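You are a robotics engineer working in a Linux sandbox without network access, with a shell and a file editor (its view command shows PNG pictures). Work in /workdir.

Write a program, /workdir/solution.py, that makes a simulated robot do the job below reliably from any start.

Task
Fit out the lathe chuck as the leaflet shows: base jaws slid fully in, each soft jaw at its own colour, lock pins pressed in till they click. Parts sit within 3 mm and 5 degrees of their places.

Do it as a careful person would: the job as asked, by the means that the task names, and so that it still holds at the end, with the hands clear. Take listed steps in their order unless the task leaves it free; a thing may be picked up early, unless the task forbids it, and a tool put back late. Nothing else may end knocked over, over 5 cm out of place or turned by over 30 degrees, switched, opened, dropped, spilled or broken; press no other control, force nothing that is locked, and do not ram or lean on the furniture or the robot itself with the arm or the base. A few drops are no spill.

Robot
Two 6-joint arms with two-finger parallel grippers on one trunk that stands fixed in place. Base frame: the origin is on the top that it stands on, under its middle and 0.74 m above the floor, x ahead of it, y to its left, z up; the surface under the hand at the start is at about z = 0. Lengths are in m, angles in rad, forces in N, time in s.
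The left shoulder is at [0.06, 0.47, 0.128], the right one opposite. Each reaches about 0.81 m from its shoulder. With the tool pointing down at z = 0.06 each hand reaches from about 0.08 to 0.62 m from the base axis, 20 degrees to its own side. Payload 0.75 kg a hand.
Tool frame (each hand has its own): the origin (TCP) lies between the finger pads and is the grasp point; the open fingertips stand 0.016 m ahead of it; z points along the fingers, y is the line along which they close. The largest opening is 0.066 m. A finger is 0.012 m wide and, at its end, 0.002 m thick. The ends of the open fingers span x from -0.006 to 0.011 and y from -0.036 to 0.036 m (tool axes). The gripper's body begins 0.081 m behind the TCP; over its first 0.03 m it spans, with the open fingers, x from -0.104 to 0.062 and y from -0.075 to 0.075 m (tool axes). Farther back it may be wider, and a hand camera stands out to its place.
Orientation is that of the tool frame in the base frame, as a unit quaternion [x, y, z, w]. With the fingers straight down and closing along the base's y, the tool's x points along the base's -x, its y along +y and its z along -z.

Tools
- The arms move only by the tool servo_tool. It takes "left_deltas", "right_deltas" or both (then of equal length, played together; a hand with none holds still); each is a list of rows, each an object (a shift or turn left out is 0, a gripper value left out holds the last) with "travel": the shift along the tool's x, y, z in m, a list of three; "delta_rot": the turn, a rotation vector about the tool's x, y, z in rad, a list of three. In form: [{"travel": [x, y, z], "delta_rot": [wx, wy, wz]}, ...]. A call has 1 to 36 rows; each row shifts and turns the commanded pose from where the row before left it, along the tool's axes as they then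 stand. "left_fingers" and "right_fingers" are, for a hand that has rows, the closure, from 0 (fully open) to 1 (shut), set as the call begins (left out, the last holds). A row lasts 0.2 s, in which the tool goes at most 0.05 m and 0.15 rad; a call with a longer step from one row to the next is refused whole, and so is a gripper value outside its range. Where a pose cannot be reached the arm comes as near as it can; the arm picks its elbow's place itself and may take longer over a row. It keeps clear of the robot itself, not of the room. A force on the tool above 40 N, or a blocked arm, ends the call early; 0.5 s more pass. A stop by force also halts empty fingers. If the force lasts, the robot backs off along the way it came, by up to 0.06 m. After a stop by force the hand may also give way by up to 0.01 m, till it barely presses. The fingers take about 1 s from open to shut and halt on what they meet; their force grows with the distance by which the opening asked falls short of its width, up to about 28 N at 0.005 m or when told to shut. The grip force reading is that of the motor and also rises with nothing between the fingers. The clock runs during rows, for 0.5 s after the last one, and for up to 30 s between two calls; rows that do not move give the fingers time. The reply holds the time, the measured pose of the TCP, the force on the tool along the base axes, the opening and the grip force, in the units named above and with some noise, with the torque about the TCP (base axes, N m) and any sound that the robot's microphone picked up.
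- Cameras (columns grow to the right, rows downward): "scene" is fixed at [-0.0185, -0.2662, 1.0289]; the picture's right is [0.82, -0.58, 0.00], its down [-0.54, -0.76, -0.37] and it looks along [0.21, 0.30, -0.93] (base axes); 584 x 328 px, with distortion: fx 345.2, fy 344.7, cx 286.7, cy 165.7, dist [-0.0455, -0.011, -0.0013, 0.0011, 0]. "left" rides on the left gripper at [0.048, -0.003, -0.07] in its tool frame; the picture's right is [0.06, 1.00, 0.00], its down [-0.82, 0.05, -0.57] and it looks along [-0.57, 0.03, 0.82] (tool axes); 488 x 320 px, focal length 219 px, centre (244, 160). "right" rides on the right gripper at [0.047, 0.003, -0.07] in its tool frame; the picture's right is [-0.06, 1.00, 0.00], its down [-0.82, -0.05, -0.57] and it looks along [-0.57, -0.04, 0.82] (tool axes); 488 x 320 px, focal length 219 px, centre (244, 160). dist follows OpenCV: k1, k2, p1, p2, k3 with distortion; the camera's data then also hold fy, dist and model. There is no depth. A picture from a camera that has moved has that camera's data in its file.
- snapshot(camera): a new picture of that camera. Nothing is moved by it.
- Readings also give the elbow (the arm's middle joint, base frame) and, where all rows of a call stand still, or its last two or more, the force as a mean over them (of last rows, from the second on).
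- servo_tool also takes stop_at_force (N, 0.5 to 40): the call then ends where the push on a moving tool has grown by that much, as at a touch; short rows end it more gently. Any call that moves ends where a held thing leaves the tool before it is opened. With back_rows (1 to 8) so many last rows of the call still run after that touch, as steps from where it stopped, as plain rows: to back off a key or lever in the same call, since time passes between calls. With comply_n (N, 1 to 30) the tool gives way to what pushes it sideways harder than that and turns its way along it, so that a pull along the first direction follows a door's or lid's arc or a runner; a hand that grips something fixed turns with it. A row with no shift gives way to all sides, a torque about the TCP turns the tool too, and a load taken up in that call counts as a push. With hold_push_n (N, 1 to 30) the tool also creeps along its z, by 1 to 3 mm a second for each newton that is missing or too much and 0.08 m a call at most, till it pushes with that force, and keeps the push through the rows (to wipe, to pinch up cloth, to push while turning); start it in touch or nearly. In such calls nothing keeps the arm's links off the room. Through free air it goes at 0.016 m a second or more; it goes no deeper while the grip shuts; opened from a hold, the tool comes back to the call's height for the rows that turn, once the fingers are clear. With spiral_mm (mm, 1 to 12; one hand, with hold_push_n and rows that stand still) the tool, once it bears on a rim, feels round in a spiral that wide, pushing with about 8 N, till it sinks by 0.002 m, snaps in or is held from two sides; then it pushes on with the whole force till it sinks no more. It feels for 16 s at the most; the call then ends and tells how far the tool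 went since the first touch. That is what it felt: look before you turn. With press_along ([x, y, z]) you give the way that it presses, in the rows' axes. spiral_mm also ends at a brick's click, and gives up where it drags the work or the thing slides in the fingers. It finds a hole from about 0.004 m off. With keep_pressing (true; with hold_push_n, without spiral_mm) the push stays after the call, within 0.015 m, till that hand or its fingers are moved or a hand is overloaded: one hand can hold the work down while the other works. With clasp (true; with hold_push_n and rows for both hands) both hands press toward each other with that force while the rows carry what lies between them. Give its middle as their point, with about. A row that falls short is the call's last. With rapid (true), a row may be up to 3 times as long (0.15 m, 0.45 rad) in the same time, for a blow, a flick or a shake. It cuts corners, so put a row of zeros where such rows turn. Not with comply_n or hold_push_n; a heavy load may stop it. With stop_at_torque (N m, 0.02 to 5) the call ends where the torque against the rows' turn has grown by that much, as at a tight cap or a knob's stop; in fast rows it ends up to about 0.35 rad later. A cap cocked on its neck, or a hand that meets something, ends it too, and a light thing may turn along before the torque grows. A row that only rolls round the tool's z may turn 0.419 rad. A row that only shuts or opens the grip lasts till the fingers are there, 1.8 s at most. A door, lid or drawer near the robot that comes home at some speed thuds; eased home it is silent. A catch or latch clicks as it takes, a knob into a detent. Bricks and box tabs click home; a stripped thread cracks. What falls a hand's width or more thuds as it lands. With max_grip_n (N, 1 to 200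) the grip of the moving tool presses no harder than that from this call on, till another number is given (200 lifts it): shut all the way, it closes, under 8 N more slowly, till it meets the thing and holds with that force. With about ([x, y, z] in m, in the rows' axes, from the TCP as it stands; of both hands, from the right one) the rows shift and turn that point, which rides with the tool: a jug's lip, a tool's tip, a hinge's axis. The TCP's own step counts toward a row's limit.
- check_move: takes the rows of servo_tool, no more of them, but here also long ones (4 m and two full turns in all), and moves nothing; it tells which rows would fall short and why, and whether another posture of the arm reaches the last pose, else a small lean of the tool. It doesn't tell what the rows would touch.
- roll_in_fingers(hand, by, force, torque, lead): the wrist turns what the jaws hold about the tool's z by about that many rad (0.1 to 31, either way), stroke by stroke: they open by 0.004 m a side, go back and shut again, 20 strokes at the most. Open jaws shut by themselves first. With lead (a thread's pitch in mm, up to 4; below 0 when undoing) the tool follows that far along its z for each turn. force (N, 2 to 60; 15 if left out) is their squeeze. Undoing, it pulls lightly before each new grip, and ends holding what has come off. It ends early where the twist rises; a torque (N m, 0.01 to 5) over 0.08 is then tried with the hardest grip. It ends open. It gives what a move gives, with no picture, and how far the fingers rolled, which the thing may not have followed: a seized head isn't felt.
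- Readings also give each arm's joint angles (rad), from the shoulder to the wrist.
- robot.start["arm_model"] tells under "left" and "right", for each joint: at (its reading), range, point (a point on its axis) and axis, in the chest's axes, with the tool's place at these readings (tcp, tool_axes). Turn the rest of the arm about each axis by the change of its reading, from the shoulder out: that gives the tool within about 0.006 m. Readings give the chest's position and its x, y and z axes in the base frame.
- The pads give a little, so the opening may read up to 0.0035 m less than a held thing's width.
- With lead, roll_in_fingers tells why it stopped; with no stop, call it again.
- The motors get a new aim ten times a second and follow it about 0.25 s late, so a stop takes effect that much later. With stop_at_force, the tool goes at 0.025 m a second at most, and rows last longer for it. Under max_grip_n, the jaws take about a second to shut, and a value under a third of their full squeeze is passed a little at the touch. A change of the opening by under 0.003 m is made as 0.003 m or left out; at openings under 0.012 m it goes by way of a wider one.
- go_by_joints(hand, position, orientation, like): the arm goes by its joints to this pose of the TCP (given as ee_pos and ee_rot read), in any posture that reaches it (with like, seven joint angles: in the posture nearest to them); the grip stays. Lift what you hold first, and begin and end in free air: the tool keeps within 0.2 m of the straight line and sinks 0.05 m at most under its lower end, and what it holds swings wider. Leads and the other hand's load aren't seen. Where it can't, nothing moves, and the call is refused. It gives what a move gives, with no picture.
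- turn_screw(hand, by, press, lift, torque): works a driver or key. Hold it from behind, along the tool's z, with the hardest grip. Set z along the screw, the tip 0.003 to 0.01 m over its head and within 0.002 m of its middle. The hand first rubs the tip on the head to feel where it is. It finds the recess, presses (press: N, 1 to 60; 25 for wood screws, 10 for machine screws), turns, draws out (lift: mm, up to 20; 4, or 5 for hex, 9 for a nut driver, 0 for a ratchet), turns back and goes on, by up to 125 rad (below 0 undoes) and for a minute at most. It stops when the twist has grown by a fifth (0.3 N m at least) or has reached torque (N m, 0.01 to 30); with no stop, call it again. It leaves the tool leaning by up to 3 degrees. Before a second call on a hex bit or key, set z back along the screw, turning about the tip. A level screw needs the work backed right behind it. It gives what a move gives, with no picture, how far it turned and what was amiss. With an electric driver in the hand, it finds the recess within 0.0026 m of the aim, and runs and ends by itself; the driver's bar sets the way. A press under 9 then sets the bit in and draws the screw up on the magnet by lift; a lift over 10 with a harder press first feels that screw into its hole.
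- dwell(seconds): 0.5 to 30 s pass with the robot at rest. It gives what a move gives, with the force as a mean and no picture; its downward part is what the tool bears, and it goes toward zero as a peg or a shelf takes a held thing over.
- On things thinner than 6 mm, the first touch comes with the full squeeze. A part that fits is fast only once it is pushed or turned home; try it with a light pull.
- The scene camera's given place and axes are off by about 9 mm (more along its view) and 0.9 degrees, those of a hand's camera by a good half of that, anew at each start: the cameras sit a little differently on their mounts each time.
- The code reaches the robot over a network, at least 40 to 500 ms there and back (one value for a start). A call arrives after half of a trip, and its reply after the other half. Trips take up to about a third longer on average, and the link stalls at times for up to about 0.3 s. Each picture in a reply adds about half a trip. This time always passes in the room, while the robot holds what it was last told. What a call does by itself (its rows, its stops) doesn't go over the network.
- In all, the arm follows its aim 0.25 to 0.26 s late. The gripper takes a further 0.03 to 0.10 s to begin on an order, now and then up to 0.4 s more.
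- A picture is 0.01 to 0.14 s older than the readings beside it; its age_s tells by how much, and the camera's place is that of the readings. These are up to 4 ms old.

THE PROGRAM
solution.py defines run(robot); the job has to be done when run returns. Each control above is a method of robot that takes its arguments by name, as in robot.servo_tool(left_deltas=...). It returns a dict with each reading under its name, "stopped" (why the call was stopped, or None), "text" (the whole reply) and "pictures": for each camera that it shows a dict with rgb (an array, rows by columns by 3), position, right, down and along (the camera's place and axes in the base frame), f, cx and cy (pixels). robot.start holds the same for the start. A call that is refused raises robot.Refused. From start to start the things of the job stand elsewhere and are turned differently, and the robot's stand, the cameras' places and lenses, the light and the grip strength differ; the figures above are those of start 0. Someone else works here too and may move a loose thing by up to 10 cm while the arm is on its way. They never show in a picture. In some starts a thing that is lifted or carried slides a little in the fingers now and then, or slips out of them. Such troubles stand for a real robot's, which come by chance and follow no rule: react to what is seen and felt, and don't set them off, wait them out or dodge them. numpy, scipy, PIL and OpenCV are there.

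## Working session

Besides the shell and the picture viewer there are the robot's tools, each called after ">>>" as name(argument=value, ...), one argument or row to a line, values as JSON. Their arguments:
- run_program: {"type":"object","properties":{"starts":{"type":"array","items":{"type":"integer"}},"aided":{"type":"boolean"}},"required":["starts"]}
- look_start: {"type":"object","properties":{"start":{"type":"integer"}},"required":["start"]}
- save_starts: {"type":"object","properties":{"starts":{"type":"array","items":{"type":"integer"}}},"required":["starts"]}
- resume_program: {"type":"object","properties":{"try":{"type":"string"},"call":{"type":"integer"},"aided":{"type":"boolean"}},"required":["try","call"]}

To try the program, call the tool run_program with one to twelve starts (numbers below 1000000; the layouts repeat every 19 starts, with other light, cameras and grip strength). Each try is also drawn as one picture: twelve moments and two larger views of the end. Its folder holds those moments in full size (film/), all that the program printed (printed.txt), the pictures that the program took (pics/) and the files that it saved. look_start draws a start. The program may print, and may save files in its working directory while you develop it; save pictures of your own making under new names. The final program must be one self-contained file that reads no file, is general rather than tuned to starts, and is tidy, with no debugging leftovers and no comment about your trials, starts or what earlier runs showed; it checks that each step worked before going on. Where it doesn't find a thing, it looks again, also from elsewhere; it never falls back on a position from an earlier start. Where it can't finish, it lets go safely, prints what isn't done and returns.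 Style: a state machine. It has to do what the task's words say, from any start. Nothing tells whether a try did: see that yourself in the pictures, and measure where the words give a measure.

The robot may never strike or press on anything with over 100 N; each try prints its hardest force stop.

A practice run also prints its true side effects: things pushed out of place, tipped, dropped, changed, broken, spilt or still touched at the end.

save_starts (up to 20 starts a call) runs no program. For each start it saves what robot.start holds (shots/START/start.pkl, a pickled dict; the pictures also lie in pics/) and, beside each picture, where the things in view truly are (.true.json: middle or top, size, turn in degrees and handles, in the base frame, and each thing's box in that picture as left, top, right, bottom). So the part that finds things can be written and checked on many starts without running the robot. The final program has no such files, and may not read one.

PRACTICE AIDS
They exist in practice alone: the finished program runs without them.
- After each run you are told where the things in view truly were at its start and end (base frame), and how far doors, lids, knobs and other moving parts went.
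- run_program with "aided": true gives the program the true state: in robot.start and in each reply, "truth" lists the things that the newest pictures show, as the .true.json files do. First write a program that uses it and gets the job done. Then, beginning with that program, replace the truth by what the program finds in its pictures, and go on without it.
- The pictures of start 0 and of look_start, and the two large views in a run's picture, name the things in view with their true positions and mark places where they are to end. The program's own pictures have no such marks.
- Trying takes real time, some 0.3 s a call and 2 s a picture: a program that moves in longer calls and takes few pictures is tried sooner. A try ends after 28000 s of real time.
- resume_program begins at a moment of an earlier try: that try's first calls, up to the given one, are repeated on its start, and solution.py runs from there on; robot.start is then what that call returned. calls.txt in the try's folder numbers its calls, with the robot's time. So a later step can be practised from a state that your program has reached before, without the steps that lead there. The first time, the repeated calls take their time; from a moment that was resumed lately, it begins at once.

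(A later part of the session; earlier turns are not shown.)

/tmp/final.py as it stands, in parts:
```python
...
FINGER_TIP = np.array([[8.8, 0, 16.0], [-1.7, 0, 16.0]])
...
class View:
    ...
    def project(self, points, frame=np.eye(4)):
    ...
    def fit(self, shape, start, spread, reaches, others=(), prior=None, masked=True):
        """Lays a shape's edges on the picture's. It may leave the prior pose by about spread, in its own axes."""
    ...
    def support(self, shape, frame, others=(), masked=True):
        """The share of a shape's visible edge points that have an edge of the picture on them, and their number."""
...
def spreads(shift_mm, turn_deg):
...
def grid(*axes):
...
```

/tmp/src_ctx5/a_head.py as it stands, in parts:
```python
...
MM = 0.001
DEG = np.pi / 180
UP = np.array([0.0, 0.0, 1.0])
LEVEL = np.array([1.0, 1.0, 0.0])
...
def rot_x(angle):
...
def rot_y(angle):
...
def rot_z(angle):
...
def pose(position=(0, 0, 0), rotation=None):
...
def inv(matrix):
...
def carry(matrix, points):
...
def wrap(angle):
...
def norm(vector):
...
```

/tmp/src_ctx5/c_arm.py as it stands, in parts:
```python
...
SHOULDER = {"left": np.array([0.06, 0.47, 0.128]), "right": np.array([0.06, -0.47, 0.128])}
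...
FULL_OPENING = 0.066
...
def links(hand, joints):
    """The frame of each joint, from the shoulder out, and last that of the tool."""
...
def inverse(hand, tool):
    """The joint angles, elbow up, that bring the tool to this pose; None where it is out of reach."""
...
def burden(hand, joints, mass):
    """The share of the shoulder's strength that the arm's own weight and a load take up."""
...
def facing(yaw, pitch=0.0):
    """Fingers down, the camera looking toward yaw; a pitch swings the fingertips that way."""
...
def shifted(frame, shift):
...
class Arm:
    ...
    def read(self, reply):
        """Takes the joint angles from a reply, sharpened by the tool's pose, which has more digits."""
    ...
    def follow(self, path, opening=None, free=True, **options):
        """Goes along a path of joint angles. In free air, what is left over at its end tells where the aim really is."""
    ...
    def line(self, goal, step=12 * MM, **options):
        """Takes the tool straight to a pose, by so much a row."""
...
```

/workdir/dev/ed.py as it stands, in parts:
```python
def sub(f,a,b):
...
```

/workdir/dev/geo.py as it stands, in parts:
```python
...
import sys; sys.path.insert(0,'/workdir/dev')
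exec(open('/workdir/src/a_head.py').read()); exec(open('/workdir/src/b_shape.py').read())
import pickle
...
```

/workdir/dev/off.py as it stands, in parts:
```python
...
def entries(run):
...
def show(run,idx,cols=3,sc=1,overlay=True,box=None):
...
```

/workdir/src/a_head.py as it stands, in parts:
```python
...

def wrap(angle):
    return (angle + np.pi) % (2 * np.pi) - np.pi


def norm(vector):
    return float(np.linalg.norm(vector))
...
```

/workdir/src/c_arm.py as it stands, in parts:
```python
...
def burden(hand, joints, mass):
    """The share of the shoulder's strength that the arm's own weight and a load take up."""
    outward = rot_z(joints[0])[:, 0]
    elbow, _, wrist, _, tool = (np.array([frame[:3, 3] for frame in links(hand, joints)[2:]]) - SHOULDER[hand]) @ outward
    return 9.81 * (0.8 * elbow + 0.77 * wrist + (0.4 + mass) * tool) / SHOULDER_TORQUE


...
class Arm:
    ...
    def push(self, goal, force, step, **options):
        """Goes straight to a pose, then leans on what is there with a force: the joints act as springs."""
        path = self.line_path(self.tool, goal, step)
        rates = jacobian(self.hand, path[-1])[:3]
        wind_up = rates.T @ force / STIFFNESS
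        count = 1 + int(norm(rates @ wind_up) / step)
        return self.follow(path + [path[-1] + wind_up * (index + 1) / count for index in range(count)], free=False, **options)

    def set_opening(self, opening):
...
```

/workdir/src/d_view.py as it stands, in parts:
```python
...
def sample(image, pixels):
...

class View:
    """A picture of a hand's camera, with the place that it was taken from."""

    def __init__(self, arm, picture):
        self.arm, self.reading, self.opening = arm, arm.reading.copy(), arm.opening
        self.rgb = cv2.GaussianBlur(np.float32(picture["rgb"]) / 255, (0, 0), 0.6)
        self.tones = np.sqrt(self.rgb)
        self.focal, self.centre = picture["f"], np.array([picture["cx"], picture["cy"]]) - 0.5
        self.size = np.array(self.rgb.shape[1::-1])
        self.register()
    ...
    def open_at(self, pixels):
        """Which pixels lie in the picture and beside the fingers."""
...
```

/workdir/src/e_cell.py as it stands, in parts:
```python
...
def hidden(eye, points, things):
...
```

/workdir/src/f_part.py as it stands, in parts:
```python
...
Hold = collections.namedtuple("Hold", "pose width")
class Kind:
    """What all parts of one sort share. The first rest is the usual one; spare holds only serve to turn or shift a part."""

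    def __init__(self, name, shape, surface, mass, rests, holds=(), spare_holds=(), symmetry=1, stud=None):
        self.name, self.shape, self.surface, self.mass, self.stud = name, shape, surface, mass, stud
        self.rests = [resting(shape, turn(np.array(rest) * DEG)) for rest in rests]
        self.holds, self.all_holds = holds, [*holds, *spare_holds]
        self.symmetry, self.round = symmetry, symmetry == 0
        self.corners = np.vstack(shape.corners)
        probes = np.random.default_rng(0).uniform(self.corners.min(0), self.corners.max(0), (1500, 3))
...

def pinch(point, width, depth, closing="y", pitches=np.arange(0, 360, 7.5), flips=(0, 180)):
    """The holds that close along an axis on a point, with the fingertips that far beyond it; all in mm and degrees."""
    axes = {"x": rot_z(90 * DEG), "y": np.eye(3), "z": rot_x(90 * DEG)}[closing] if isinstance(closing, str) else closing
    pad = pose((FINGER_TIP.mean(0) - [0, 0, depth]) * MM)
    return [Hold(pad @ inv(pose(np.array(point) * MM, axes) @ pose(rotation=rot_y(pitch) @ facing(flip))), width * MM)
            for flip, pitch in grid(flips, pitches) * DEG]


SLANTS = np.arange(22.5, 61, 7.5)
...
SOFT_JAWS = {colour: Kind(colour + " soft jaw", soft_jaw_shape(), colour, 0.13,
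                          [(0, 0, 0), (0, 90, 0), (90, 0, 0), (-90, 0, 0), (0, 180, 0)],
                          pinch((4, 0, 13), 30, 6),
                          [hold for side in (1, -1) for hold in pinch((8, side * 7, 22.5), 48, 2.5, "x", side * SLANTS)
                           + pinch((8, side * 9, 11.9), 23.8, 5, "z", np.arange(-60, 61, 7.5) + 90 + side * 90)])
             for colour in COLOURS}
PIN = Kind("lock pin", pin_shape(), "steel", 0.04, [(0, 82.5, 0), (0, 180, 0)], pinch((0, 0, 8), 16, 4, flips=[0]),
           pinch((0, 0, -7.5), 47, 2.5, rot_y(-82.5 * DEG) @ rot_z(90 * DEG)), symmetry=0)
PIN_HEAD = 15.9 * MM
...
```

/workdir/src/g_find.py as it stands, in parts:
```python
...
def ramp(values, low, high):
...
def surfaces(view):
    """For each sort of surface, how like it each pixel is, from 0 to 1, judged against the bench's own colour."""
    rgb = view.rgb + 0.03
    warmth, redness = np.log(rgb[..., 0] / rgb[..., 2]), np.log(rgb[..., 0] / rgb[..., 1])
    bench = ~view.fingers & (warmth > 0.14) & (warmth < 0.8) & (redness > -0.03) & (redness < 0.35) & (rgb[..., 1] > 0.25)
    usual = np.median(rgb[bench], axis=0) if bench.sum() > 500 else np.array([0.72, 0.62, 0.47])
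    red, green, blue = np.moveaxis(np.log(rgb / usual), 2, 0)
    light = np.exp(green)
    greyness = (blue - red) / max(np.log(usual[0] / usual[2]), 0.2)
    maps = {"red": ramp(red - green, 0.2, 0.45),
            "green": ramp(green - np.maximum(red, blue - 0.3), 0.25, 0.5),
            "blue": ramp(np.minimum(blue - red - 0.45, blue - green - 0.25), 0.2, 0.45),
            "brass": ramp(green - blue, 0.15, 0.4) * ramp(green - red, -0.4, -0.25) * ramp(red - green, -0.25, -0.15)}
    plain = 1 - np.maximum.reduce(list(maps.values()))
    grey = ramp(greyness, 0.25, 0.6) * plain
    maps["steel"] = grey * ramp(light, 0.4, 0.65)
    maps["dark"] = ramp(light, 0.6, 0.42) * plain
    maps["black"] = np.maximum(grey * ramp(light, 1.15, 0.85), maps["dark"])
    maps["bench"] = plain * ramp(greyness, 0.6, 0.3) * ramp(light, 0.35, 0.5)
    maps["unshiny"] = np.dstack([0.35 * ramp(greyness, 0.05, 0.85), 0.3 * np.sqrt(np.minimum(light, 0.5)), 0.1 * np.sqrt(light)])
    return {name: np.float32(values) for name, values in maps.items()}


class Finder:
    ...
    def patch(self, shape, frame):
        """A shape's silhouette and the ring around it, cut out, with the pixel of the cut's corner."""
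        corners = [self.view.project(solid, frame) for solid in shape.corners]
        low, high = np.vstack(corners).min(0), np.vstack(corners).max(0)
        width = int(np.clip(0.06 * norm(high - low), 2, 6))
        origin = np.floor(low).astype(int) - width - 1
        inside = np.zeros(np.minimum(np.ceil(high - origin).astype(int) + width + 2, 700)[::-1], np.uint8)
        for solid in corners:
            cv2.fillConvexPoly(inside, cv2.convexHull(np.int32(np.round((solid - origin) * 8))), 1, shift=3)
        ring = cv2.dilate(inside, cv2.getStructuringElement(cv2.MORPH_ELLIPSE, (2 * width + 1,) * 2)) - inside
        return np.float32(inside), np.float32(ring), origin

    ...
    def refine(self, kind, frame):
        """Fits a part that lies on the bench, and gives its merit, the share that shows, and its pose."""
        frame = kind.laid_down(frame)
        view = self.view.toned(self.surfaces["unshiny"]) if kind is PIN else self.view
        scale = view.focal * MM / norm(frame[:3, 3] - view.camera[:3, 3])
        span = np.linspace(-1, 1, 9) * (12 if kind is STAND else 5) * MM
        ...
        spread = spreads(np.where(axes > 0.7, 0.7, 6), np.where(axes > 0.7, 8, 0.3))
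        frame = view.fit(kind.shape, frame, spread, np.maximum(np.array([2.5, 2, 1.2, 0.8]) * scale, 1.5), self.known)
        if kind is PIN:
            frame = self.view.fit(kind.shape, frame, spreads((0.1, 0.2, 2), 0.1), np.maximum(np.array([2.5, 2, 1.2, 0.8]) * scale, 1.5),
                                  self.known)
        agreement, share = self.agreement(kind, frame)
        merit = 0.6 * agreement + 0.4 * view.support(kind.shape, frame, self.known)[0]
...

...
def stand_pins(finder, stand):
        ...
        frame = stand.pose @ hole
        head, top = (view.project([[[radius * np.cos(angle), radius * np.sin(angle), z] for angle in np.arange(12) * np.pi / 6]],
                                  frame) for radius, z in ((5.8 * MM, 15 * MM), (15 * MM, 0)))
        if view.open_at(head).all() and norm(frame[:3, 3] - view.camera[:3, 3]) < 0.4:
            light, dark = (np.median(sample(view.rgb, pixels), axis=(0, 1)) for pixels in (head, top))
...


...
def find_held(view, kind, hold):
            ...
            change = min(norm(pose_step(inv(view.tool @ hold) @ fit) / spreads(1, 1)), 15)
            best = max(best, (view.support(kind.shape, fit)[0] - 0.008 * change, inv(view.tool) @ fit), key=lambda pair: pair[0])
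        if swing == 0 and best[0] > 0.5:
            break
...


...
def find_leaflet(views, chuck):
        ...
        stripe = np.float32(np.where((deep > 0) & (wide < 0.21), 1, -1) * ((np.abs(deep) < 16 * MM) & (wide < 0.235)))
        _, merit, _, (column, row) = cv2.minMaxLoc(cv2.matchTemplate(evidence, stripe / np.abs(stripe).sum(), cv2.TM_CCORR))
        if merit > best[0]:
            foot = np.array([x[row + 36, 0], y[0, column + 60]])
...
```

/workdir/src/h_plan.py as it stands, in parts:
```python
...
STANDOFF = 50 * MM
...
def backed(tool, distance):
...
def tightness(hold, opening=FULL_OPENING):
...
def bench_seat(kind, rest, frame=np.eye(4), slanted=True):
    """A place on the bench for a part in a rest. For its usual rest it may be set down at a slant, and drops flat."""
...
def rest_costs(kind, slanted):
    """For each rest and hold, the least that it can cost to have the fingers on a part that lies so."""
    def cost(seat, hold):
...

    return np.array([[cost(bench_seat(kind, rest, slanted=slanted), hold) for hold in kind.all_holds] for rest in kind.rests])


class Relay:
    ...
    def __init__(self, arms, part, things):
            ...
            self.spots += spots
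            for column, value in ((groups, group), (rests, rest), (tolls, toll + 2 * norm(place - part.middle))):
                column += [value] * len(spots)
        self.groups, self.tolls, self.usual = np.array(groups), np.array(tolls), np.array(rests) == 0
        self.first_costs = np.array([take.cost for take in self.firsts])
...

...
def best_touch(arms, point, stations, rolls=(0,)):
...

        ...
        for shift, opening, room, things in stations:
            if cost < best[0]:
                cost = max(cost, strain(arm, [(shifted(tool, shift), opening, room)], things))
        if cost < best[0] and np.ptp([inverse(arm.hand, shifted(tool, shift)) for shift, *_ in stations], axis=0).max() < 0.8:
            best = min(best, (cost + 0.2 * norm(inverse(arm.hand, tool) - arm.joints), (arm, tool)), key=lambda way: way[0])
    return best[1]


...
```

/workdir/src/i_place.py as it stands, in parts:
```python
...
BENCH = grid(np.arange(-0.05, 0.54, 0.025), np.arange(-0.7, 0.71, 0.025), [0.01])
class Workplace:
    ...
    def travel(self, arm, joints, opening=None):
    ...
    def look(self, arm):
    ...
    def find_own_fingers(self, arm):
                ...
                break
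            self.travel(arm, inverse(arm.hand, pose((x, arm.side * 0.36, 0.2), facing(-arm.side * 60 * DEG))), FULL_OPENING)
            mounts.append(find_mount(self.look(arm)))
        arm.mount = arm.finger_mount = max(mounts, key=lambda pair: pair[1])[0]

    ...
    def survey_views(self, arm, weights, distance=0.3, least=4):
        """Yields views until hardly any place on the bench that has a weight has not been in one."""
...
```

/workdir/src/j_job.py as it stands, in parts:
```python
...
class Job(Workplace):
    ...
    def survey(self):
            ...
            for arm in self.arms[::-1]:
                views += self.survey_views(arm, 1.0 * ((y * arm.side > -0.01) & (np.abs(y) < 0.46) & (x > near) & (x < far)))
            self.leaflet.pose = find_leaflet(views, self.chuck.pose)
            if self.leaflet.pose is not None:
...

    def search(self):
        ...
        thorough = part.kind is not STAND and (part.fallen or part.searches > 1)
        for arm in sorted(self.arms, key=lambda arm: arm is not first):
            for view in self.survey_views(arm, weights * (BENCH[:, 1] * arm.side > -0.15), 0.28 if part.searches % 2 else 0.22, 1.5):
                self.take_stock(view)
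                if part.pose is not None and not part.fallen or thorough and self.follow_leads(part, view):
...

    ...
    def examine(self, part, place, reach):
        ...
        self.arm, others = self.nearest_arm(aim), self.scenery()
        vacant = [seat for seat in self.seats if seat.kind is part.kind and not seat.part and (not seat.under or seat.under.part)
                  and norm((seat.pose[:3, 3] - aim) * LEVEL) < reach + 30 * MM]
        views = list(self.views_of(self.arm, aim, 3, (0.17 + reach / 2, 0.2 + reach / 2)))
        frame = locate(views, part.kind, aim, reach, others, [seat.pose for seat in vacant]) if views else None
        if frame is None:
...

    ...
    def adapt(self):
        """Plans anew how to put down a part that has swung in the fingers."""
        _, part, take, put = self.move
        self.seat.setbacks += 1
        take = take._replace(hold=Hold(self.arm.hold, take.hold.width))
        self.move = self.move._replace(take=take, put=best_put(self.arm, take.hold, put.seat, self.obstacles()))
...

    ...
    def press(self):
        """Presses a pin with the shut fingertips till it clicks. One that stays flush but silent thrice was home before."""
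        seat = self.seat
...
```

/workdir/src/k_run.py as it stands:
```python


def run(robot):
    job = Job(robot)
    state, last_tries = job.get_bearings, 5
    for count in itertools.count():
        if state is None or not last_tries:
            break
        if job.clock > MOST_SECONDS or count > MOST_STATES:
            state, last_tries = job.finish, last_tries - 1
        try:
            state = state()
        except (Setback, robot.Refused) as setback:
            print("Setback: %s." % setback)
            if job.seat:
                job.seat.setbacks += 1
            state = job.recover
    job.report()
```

```bash
cd /workdir && cp -r src /tmp/src_before_tidy && python3 - <<'E'
exec(open('/workdir/dev/ed.py').read())
sub('src/a_head.py','''def wrap(angle):
    return (angle + np.pi) % (2 * np.pi) - np.pi


''','')
sub('src/c_arm.py','''        return self.follow(path + [path[-1] + wind_up * (index + 1) / count for index in range(count)], free=False, **options)
''','''        path += [path[-1] + wind_up * (index + 1) / count for index in range(count)]
        return self.follow(path, free=False, **options)
''')
sub('src/c_arm.py','''    elbow, _, wrist, _, tool = (np.array([frame[:3, 3] for frame in links(hand, joints)[2:]]) - SHOULDER[hand]) @ outward
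''','''    elbow, _, wrist, _, tool = ((frame[:3, 3] - SHOULDER[hand]) @ outward for frame in links(hand, joints)[2:])
''')
sub('src/f_part.py','''    """What all parts of one sort share. The first rest is the usual one; spare holds only serve to turn or shift a part."""''',
'''    """What all parts of one sort share. The first rest is the usual one; spare holds serve to turn or shift a part."""''')
sub('src/f_part.py','''    axes = {"x": rot_z(90 * DEG), "y": np.eye(3), "z": rot_x(90 * DEG)}[closing] if isinstance(closing, str) else closing
    pad = pose((FINGER_TIP.mean(0) - [0, 0, depth]) * MM)
    return [Hold(pad @ inv(pose(np.array(point) * MM, axes) @ pose(rotation=rot_y(pitch) @ facing(flip))), width * MM)
            for flip, pitch in grid(flips, pitches) * DEG]
''','''    pad = pose((FINGER_TIP.mean(0) - [0, 0, depth]) * MM)
    return [Hold(pad @ inv(pose(np.array(point) * MM, closing @ rot_y(pitch) @ facing(flip))), width * MM)
            for flip, pitch in grid(flips, pitches) * DEG]
''')
sub('src/f_part.py','''def pinch(point, width, depth, closing="y", pitches''','''ALONG_X, ALONG_Y, ALONG_Z = rot_z(90 * DEG), np.eye(3), rot_x(90 * DEG)


def pinch(point, width, depth, closing=ALONG_Y, pitches''')
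sub('src/f_part.py','''    """The holds that close along an axis on a point, with the fingertips that far beyond it; all in mm and degrees."""''',
'''    """The holds that close along an axis on a point, with the fingertips that far beyond it; in mm and degrees."""''')
s=open('src/f_part.py').read()
s=s.replace('4, "x")','4, ALONG_X)').replace('4, "z")','4, ALONG_Z)').replace('2.5, "x", ','2.5, ALONG_X, ').replace('5, "z", ','5, ALONG_Z, ').replace('rot_y(-82.5 * DEG) @ rot_z(90 * DEG)','rot_y(-82.5 * DEG) @ ALONG_X')
open('src/f_part.py','w').write(s)
sub('src/g_find.py','''    bench = ~view.fingers & (warmth > 0.14) & (warmth < 0.8) & (redness > -0.03) & (redness < 0.35) & (rgb[..., 1] > 0.25)
''','''    wooden = (warmth > 0.14) & (warmth < 0.8) & (redness > -0.03) & (redness < 0.35) & (rgb[..., 1] > 0.25)
    bench = wooden & ~view.fingers
''')
sub('src/g_find.py','''    maps["unshiny"] = np.dstack([0.35 * ramp(greyness, 0.05, 0.85), 0.3 * np.sqrt(np.minimum(light, 0.5)), 0.1 * np.sqrt(light)])
''','''    maps["unshiny"] = np.dstack([0.35 * ramp(greyness, 0.05, 0.85), 0.3 * np.sqrt(np.minimum(light, 0.5)),
                                 0.1 * np.sqrt(light)])
''')
sub('src/g_find.py','''        frame = view.fit(kind.shape, frame, spread, np.maximum(np.array([2.5, 2, 1.2, 0.8]) * scale, 1.5), self.known)
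        if kind is PIN:
            frame = self.view.fit(kind.shape, frame, spreads((0.1, 0.2, 2), 0.1), np.maximum(np.array([2.5, 2, 1.2, 0.8]) * scale, 1.5),
                                  self.known)
''','''        reaches = np.maximum(np.array([2.5, 2, 1.2, 0.8]) * scale, 1.5)
        frame = view.fit(kind.shape, frame, spread, reaches, self.known)
        if kind is PIN:
            frame = self.view.fit(kind.shape, frame, spreads((0.1, 0.2, 2), 0.1), reaches, self.known)
''')
sub('src/g_find.py','''        head, top = (view.project([[[radius * np.cos(angle), radius * np.sin(angle), z] for angle in np.arange(12) * np.pi / 6]],
                                  frame) for radius, z in ((5.8 * MM, 15 * MM), (15 * MM, 0)))
''','''        head, top = (view.project([[rot_z(angle) @ point for angle in np.arange(12) * np.pi / 6]], frame)
                     for point in np.array([(5.8, 0, 15), (15, 0, 0)]) * MM)
''')
sub('src/g_find.py','''            best = max(best, (view.support(kind.shape, fit)[0] - 0.008 * change, inv(view.tool) @ fit), key=lambda pair: pair[0])
''','''            merit = view.support(kind.shape, fit)[0] - 0.008 * change
            best = max(best, (merit, inv(view.tool) @ fit), key=lambda pair: pair[0])
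''')
sub('src/g_find.py','''        _, merit, _, (column, row) = cv2.minMaxLoc(cv2.matchTemplate(evidence, stripe / np.abs(stripe).sum(), cv2.TM_CCORR))
''','''        merits = cv2.matchTemplate(evidence, stripe / np.abs(stripe).sum(), cv2.TM_CCORR)
        _, merit, _, (column, row) = cv2.minMaxLoc(merits)
''')
sub('src/h_plan.py','''    return np.array([[cost(bench_seat(kind, rest, slanted=slanted), hold) for hold in kind.all_holds] for rest in kind.rests])
''','''    seats = [bench_seat(kind, rest, slanted=slanted) for rest in kind.rests]
    return np.array([[cost(seat, hold) for hold in kind.all_holds] for seat in seats])
''')
sub('src/h_plan.py','''            for column, value in ((groups, group), (rests, rest), (tolls, toll + 2 * norm(place - part.middle))):
                column += [value] * len(spots)
''','''            groups += [group] * len(spots)
            rests += [rest] * len(spots)
            tolls += [toll + 2 * norm(place - part.middle)] * len(spots)
''')
sub('src/h_plan.py','''        if cost < best[0] and np.ptp([inverse(arm.hand, shifted(tool, shift)) for shift, *_ in stations], axis=0).max() < 0.8:
            best = min(best, (cost + 0.2 * norm(inverse(arm.hand, tool) - arm.joints), (arm, tool)), key=lambda way: way[0])
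''','''        if cost < best[0]:
            swing = np.ptp([inverse(arm.hand, shifted(tool, shift)) for shift, *_ in stations], axis=0).max()
            cost += 0.2 * norm(inverse(arm.hand, tool) - arm.joints)
            if swing < 0.8 and cost < best[0]:
                best = cost, (arm, tool)
''')
sub('src/i_place.py','''            self.travel(arm, inverse(arm.hand, pose((x, arm.side * 0.36, 0.2), facing(-arm.side * 60 * DEG))), FULL_OPENING)
''','''            tool = pose((x, arm.side * 0.36, 0.2), facing(-arm.side * 60 * DEG))
            self.travel(arm, inverse(arm.hand, tool), FULL_OPENING)
''')
sub('src/j_job.py','''                views += self.survey_views(arm, 1.0 * ((y * arm.side > -0.01) & (np.abs(y) < 0.46) & (x > near) & (x < far)))
''','''                own_side = (y * arm.side > -0.01) & (np.abs(y) < 0.46)
                views += self.survey_views(arm, 1.0 * (own_side & (x > near) & (x < far)))
''')
sub('src/j_job.py','''        for arm in sorted(self.arms, key=lambda arm: arm is not first):
            for view in self.survey_views(arm, weights * (BENCH[:, 1] * arm.side > -0.15), 0.28 if part.searches % 2 else 0.22, 1.5):
''','''        distance = 0.28 if part.searches % 2 else 0.22
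        for arm in sorted(self.arms, key=lambda arm: arm is not first):
            for view in self.survey_views(arm, weights * (BENCH[:, 1] * arm.side > -0.15), distance, 1.5):
''')
sub('src/j_job.py','''        vacant = [seat for seat in self.seats if seat.kind is part.kind and not seat.part and (not seat.under or seat.under.part)
                  and norm((seat.pose[:3, 3] - aim) * LEVEL) < reach + 30 * MM]
''','''        vacant = [seat for seat in self.seats
                  if seat.kind is part.kind and not seat.part and (not seat.under or seat.under.part)
                  and norm((seat.pose[:3, 3] - aim) * LEVEL) < reach + 30 * MM]
''')
sub('src/j_job.py','''        """Presses a pin with the shut fingertips till it clicks. One that stays flush but silent thrice was home before."""''',
'''        """Presses a pin with the shut fingertips till it clicks. One that is flush but silent thrice was home."""''')
sub('src/j_job.py','''        _, part, take, put = self.move
        self.seat.setbacks += 1
''','''        _, _, take, put = self.move
        self.seat.setbacks += 1
''')
sub('src/k_run.py','except (Setback, robot.Refused) as setback:','except (Setback, robot.Refused, ArithmeticError, ValueError, cv2.error) as setback:')
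E
awk 'length>120 {print FILENAME": "FNR": "length": "$0}' src/*.py; tail -c 60 src/a_head.py | od -c | tail -4
```

```text
src/c_arm.py: 152: 121:         """Goes along a path of joint angles. In free air, what is left over at its end tells where the aim really is."""
src/d_view.py: 58: 122:                 cv2.fillConvexPoly(mask, cv2.convexHull(np.int32(np.round(self.project(corners, frame) * 8))), 1, shift=3)
src/d_view.py: 127: 121:         slope = np.linalg.norm(sample(smooth, pixels + blur * normals) - sample(smooth, pixels - blur * normals), axis=2)
src/e_cell.py: 79: 121:     """Stops that join two postures, from trees of clear ways that grow at random from both; None if they do not meet."""
src/f_part.py: 78: 123:                           [hold for side in (1, -1) for hold in pinch((8, side * 7, 22.5), 48, 2.5, ALONG_X, side * SLANTS)
src/g_find.py: 278: 121:     """How strongly the views, each with its evidence, speak for a part's being at those of the points that they show."""
src/g_find.py: 312: 121:     """The pose of a held part in the tool's frame, allowing for its having slid or swung; None if it is not made out."""
src/h_plan.py: 72: 122:             cost += 5 * np.mean(hidden((backed(tool, STANDOFF) @ arm.mount)[:3, 3], carry(start, kind.probes[:30]), near))
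src/h_plan.py: 178: 121:         guesses = [rest_costs(kind, part.fallen), rest_costs(kind, False) + [tightness(hold) for hold in kind.all_holds]]
src/h_plan.py: 193: 122:         """The cost of the best series of up to three relays, the last to the usual rest, and its entries in the table."""
src/h_plan.py: 297: 121:         stations += [(20 * MM * UP, 0, 1.5 * MM, things + [part]), (70 * MM * UP, FULL_OPENING, 6 * MM, things + [part])]
src/i_place.py: 159: 122:             merit = [min([norm(sight - other) for other in visited] + [0.8]) - 0.06 * norm(joints - arm.joints) - screened
src/j_job.py: 8: 121: FEELERS = np.array([(0, 0), (0, 0), (1.8, 0), (-1.8, 0), (0, 1.5), (0, -1.5), (3.5, 0), (-3.5, 0), (0, 3), (0, -3)]) * MM
src/j_job.py: 329: 122:                 arm.line(shifted(arm.tool, ((before - arm.tool)[:3, 3] @ outward + 3 * MM) * outward), 5 * MM, free=False)
src/j_job.py: 464: 122:         """Tries again with a part that is still held, or takes it anew; else gets the hand clear and has a fresh look."""
0000020   (   v   e   c   t   o   r   ,       f   l   o   a   t   )    
0000040   /       m   a   x   (   n   o   r   m   (   v   e   c   t   o
0000060   r   )   ,       1   e   -   1   2   )  \n  \n
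0000074
```

```bash
cd /workdir && python3 - <<'E'
exec(open('/workdir/dev/ed.py').read())
s=open('src/a_head.py').read().rstrip('\n')+'\n'; open('src/a_head.py','w').write(s)
sub('src/c_arm.py','''"""Goes along a path of joint angles. In free air, what is left over at its end tells where the aim really is."""''','''"""Goes along a path of joint angles. In free air, the miss at its end tells where the aim really is."""''')
sub('src/d_view.py','''                cv2.fillConvexPoly(mask, cv2.convexHull(np.int32(np.round(self.project(corners, frame) * 8))), 1, shift=3)
''','''                fill_hull(mask, self.project(corners, frame))
''')
sub('src/d_view.py','''class View:
''','''def fill_hull(mask, pixels):
    cv2.fillConvexPoly(mask, cv2.convexHull(np.int32(np.round(pixels * 8))), 1, shift=3)


class View:
''')
sub('src/g_find.py','''            cv2.fillConvexPoly(inside, cv2.convexHull(np.int32(np.round((solid - origin) * 8))), 1, shift=3)
''','''            fill_hull(inside, solid - origin)
''')
sub('src/d_view.py','''        slope = np.linalg.norm(sample(smooth, pixels + blur * normals) - sample(smooth, pixels - blur * normals), axis=2)
        merit = np.minimum(slope, 0.15) * (self.open_at(pixels) if masked else 1)
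''','''        slope = sample(smooth, pixels + blur * normals) - sample(smooth, pixels - blur * normals)
        merit = np.minimum(np.linalg.norm(slope, axis=2), 0.15) * (self.open_at(pixels) if masked else 1)
''')
sub('src/e_cell.py','from trees of clear ways that grow at random from both; None if they do not meet."""','from trees of clear ways grown at random from both; None if they do not meet."""')
sub('src/f_part.py','''                          [hold for side in (1, -1) for hold in pinch((8, side * 7, 22.5), 48, 2.5, ALONG_X, side * SLANTS)
''','''                          [hold for side in (1, -1)
                           for hold in pinch((8, side * 7, 22.5), 48, 2.5, ALONG_X, side * SLANTS)
''')
sub('src/g_find.py','''speak for a part's being at those of the points that they show."""''','''speak for a part's being at the points that they show."""''')
sub('src/g_find.py','''"""The pose of a held part in the tool's frame, allowing for its having slid or swung; None if it is not made out."""''','''"""The pose in the tool's frame of a held part, which may have slid or swung; None if it is not made out."""''')
sub('src/h_plan.py','''            cost += 5 * np.mean(hidden((backed(tool, STANDOFF) @ arm.mount)[:3, 3], carry(start, kind.probes[:30]), near))
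''','''            eye = (backed(tool, STANDOFF) @ arm.mount)[:3, 3]
            cost += 5 * np.mean(hidden(eye, carry(start, kind.probes[:30]), near))
''')
sub('src/h_plan.py','''        guesses = [rest_costs(kind, part.fallen), rest_costs(kind, False) + [tightness(hold) for hold in kind.all_holds]]
''','''        guesses = [rest_costs(kind, part.fallen),
                   rest_costs(kind, False) + [tightness(hold) for hold in kind.all_holds]]
''')
sub('src/h_plan.py','''"""The cost of the best series of up to three relays, the last to the usual rest, and its entries in the table."""''','''"""The cost of the best series of up to three relays, the last to the usual rest, and its table entries."""''')
sub('src/h_plan.py','''        stations += [(20 * MM * UP, 0, 1.5 * MM, things + [part]), (70 * MM * UP, FULL_OPENING, 6 * MM, things + [part])]
''','''        stations += [(20 * MM * UP, 0, 1.5 * MM, things + [part]),
                     (70 * MM * UP, FULL_OPENING, 6 * MM, things + [part])]
''')
sub('src/i_place.py','''            merit = [min([norm(sight - other) for other in visited] + [0.8]) - 0.06 * norm(joints - arm.joints) - screened
                     for joints, sight, screened in choices]
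''','''            merit = [min([norm(sight - other) for other in visited] + [0.8]) - 0.06 * norm(joints - arm.joints)
                     - screened for joints, sight, screened in choices]
''')
sub('src/j_job.py','''FEELERS = np.array([(0, 0), (0, 0), (1.8, 0), (-1.8, 0), (0, 1.5), (0, -1.5), (3.5, 0), (-3.5, 0), (0, 3), (0, -3)]) * MM
''','''FEELERS = MM * np.array([(0, 0), (0, 0), (1.8, 0), (-1.8, 0), (0, 1.5), (0, -1.5),
                         (3.5, 0), (-3.5, 0), (0, 3), (0, -3)])
''')
sub('src/j_job.py','''                arm.line(shifted(arm.tool, ((before - arm.tool)[:3, 3] @ outward + 3 * MM) * outward), 5 * MM, free=False)
''','''                depth = (before - arm.tool)[:3, 3] @ outward
                arm.line(shifted(arm.tool, (depth + 3 * MM) * outward), 5 * MM, free=False)
''')
sub('src/j_job.py','''"""Tries again with a part that is still held, or takes it anew; else gets the hand clear and has a fresh look."""''','''"""Tries again with a part that is still held, or takes it anew; else gets the hand clear and looks again."""''')
E
awk 'length>120 {print FILENAME": "FNR": "length": "$0}' src/*.py
cat src/*.py > solution.py && cat /tmp/src_before_tidy/*.py > /tmp/old_sol.py && python3 - <<'E'
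import sys,importlib.util,numpy as np,pickle
def load(p,n):
    sp=importlib.util.spec_from_file_location(n,p); m=importlib.util.module_from_spec(sp); sp.loader.exec_module(m); return m
a=load('/tmp/old_sol.py','a'); b=load('/workdir/solution.py','b')
for k in ('STOP','BASE_JAW','PIN'):
    A,B=getattr(a,k),getattr(b,k)
    print(k,len(A.all_holds),len(B.all_holds),max(np.abs(x.pose-y.pose).max() for x,y in zip(A.all_holds,B.all_holds)))
A,B=a.SOFT_JAWS['red'],b.SOFT_JAWS['red']
print(len(A.all_holds),len(B.all_holds),max(np.abs(x.pose-y.pose).max() for x,y in zip(A.all_holds,B.all_holds)))
q=np.array([0.3,0.2,1.0,0.1,1.2,0.3])
print(a.burden('left',q,0.3),b.burden('left',q,0.3), (a.FEELERS==b.FEELERS).all())
E
grep -n -i "run \|trial\|start [0-9]\|debug\|pickle\|open(" solution.py; grep -c "" solution.py; grep -n -B3 -A3 "^# -----" solution.py | head -40
```

```text
STOP 96 96 0.0
BASE_JAW 326 326 2.465190328815662e-32
PIN 144 144 1.1102230246251565e-16
188 188 2.465190328815662e-32
0.7021638060449927 0.7021638060449927 True
2443
20-    """A step did not come out as planned; the message says how."""
21-
22-
23:# ---------------------------------------------------------------- poses
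24-
25-def turn(vector):
26-    return cv2.Rodrigues(np.asarray(vector, float))[0]
--
83-    return np.asarray(vector, float) / max(norm(vector), 1e-12)
84-
85-
86:# ---------------------------------------------------------------- shapes
87-
88-class Shape:
89-    """Sample points on a thing's edges, and the convex solids that it is made of. Built in mm, kept in m."""
--
294-    return shape
295-
296-
297:# ---------------------------------------------------------------- the gripper, in its own frame
298-
299-FINGER_TIP = np.array([[8.8, 0, 16.0], [-1.7, 0, 16.0]])
300-FINGER_STAGES = ((16.0, -1.7, 8.8, 0.0, 2.5), (-12.0, -11.2, 14.4, 2.7, 13.1), (-55.0, -31.0, 26.0, 5.0, 24.0))
--
340-    return np.vstack([finger_points(opening_mm * MM, side, 4.0) for side in (1, -1)] + [GRIPPER_BODY])
341-
342-
343:# ---------------------------------------------------------------- the arms
344-
345-SHOULDER = {"left": np.array([0.06, 0.47, 0.128]), "right": np.array([0.06, -0.47, 0.128])}
346-UPPER_ARM = np.array([0.0595, 0.0, 0.3])
--
538-        self.doubt += (0.2 * DEG) ** 2
539-
540-
541:# ---------------------------------------------------------------- seeing
542-
543-def sample(image, pixels):
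544-    return cv2.remap(image, np.float32(pixels), None, cv2.INTER_LINEAR, borderMode=cv2.BORDER_REPLICATE)
--
```

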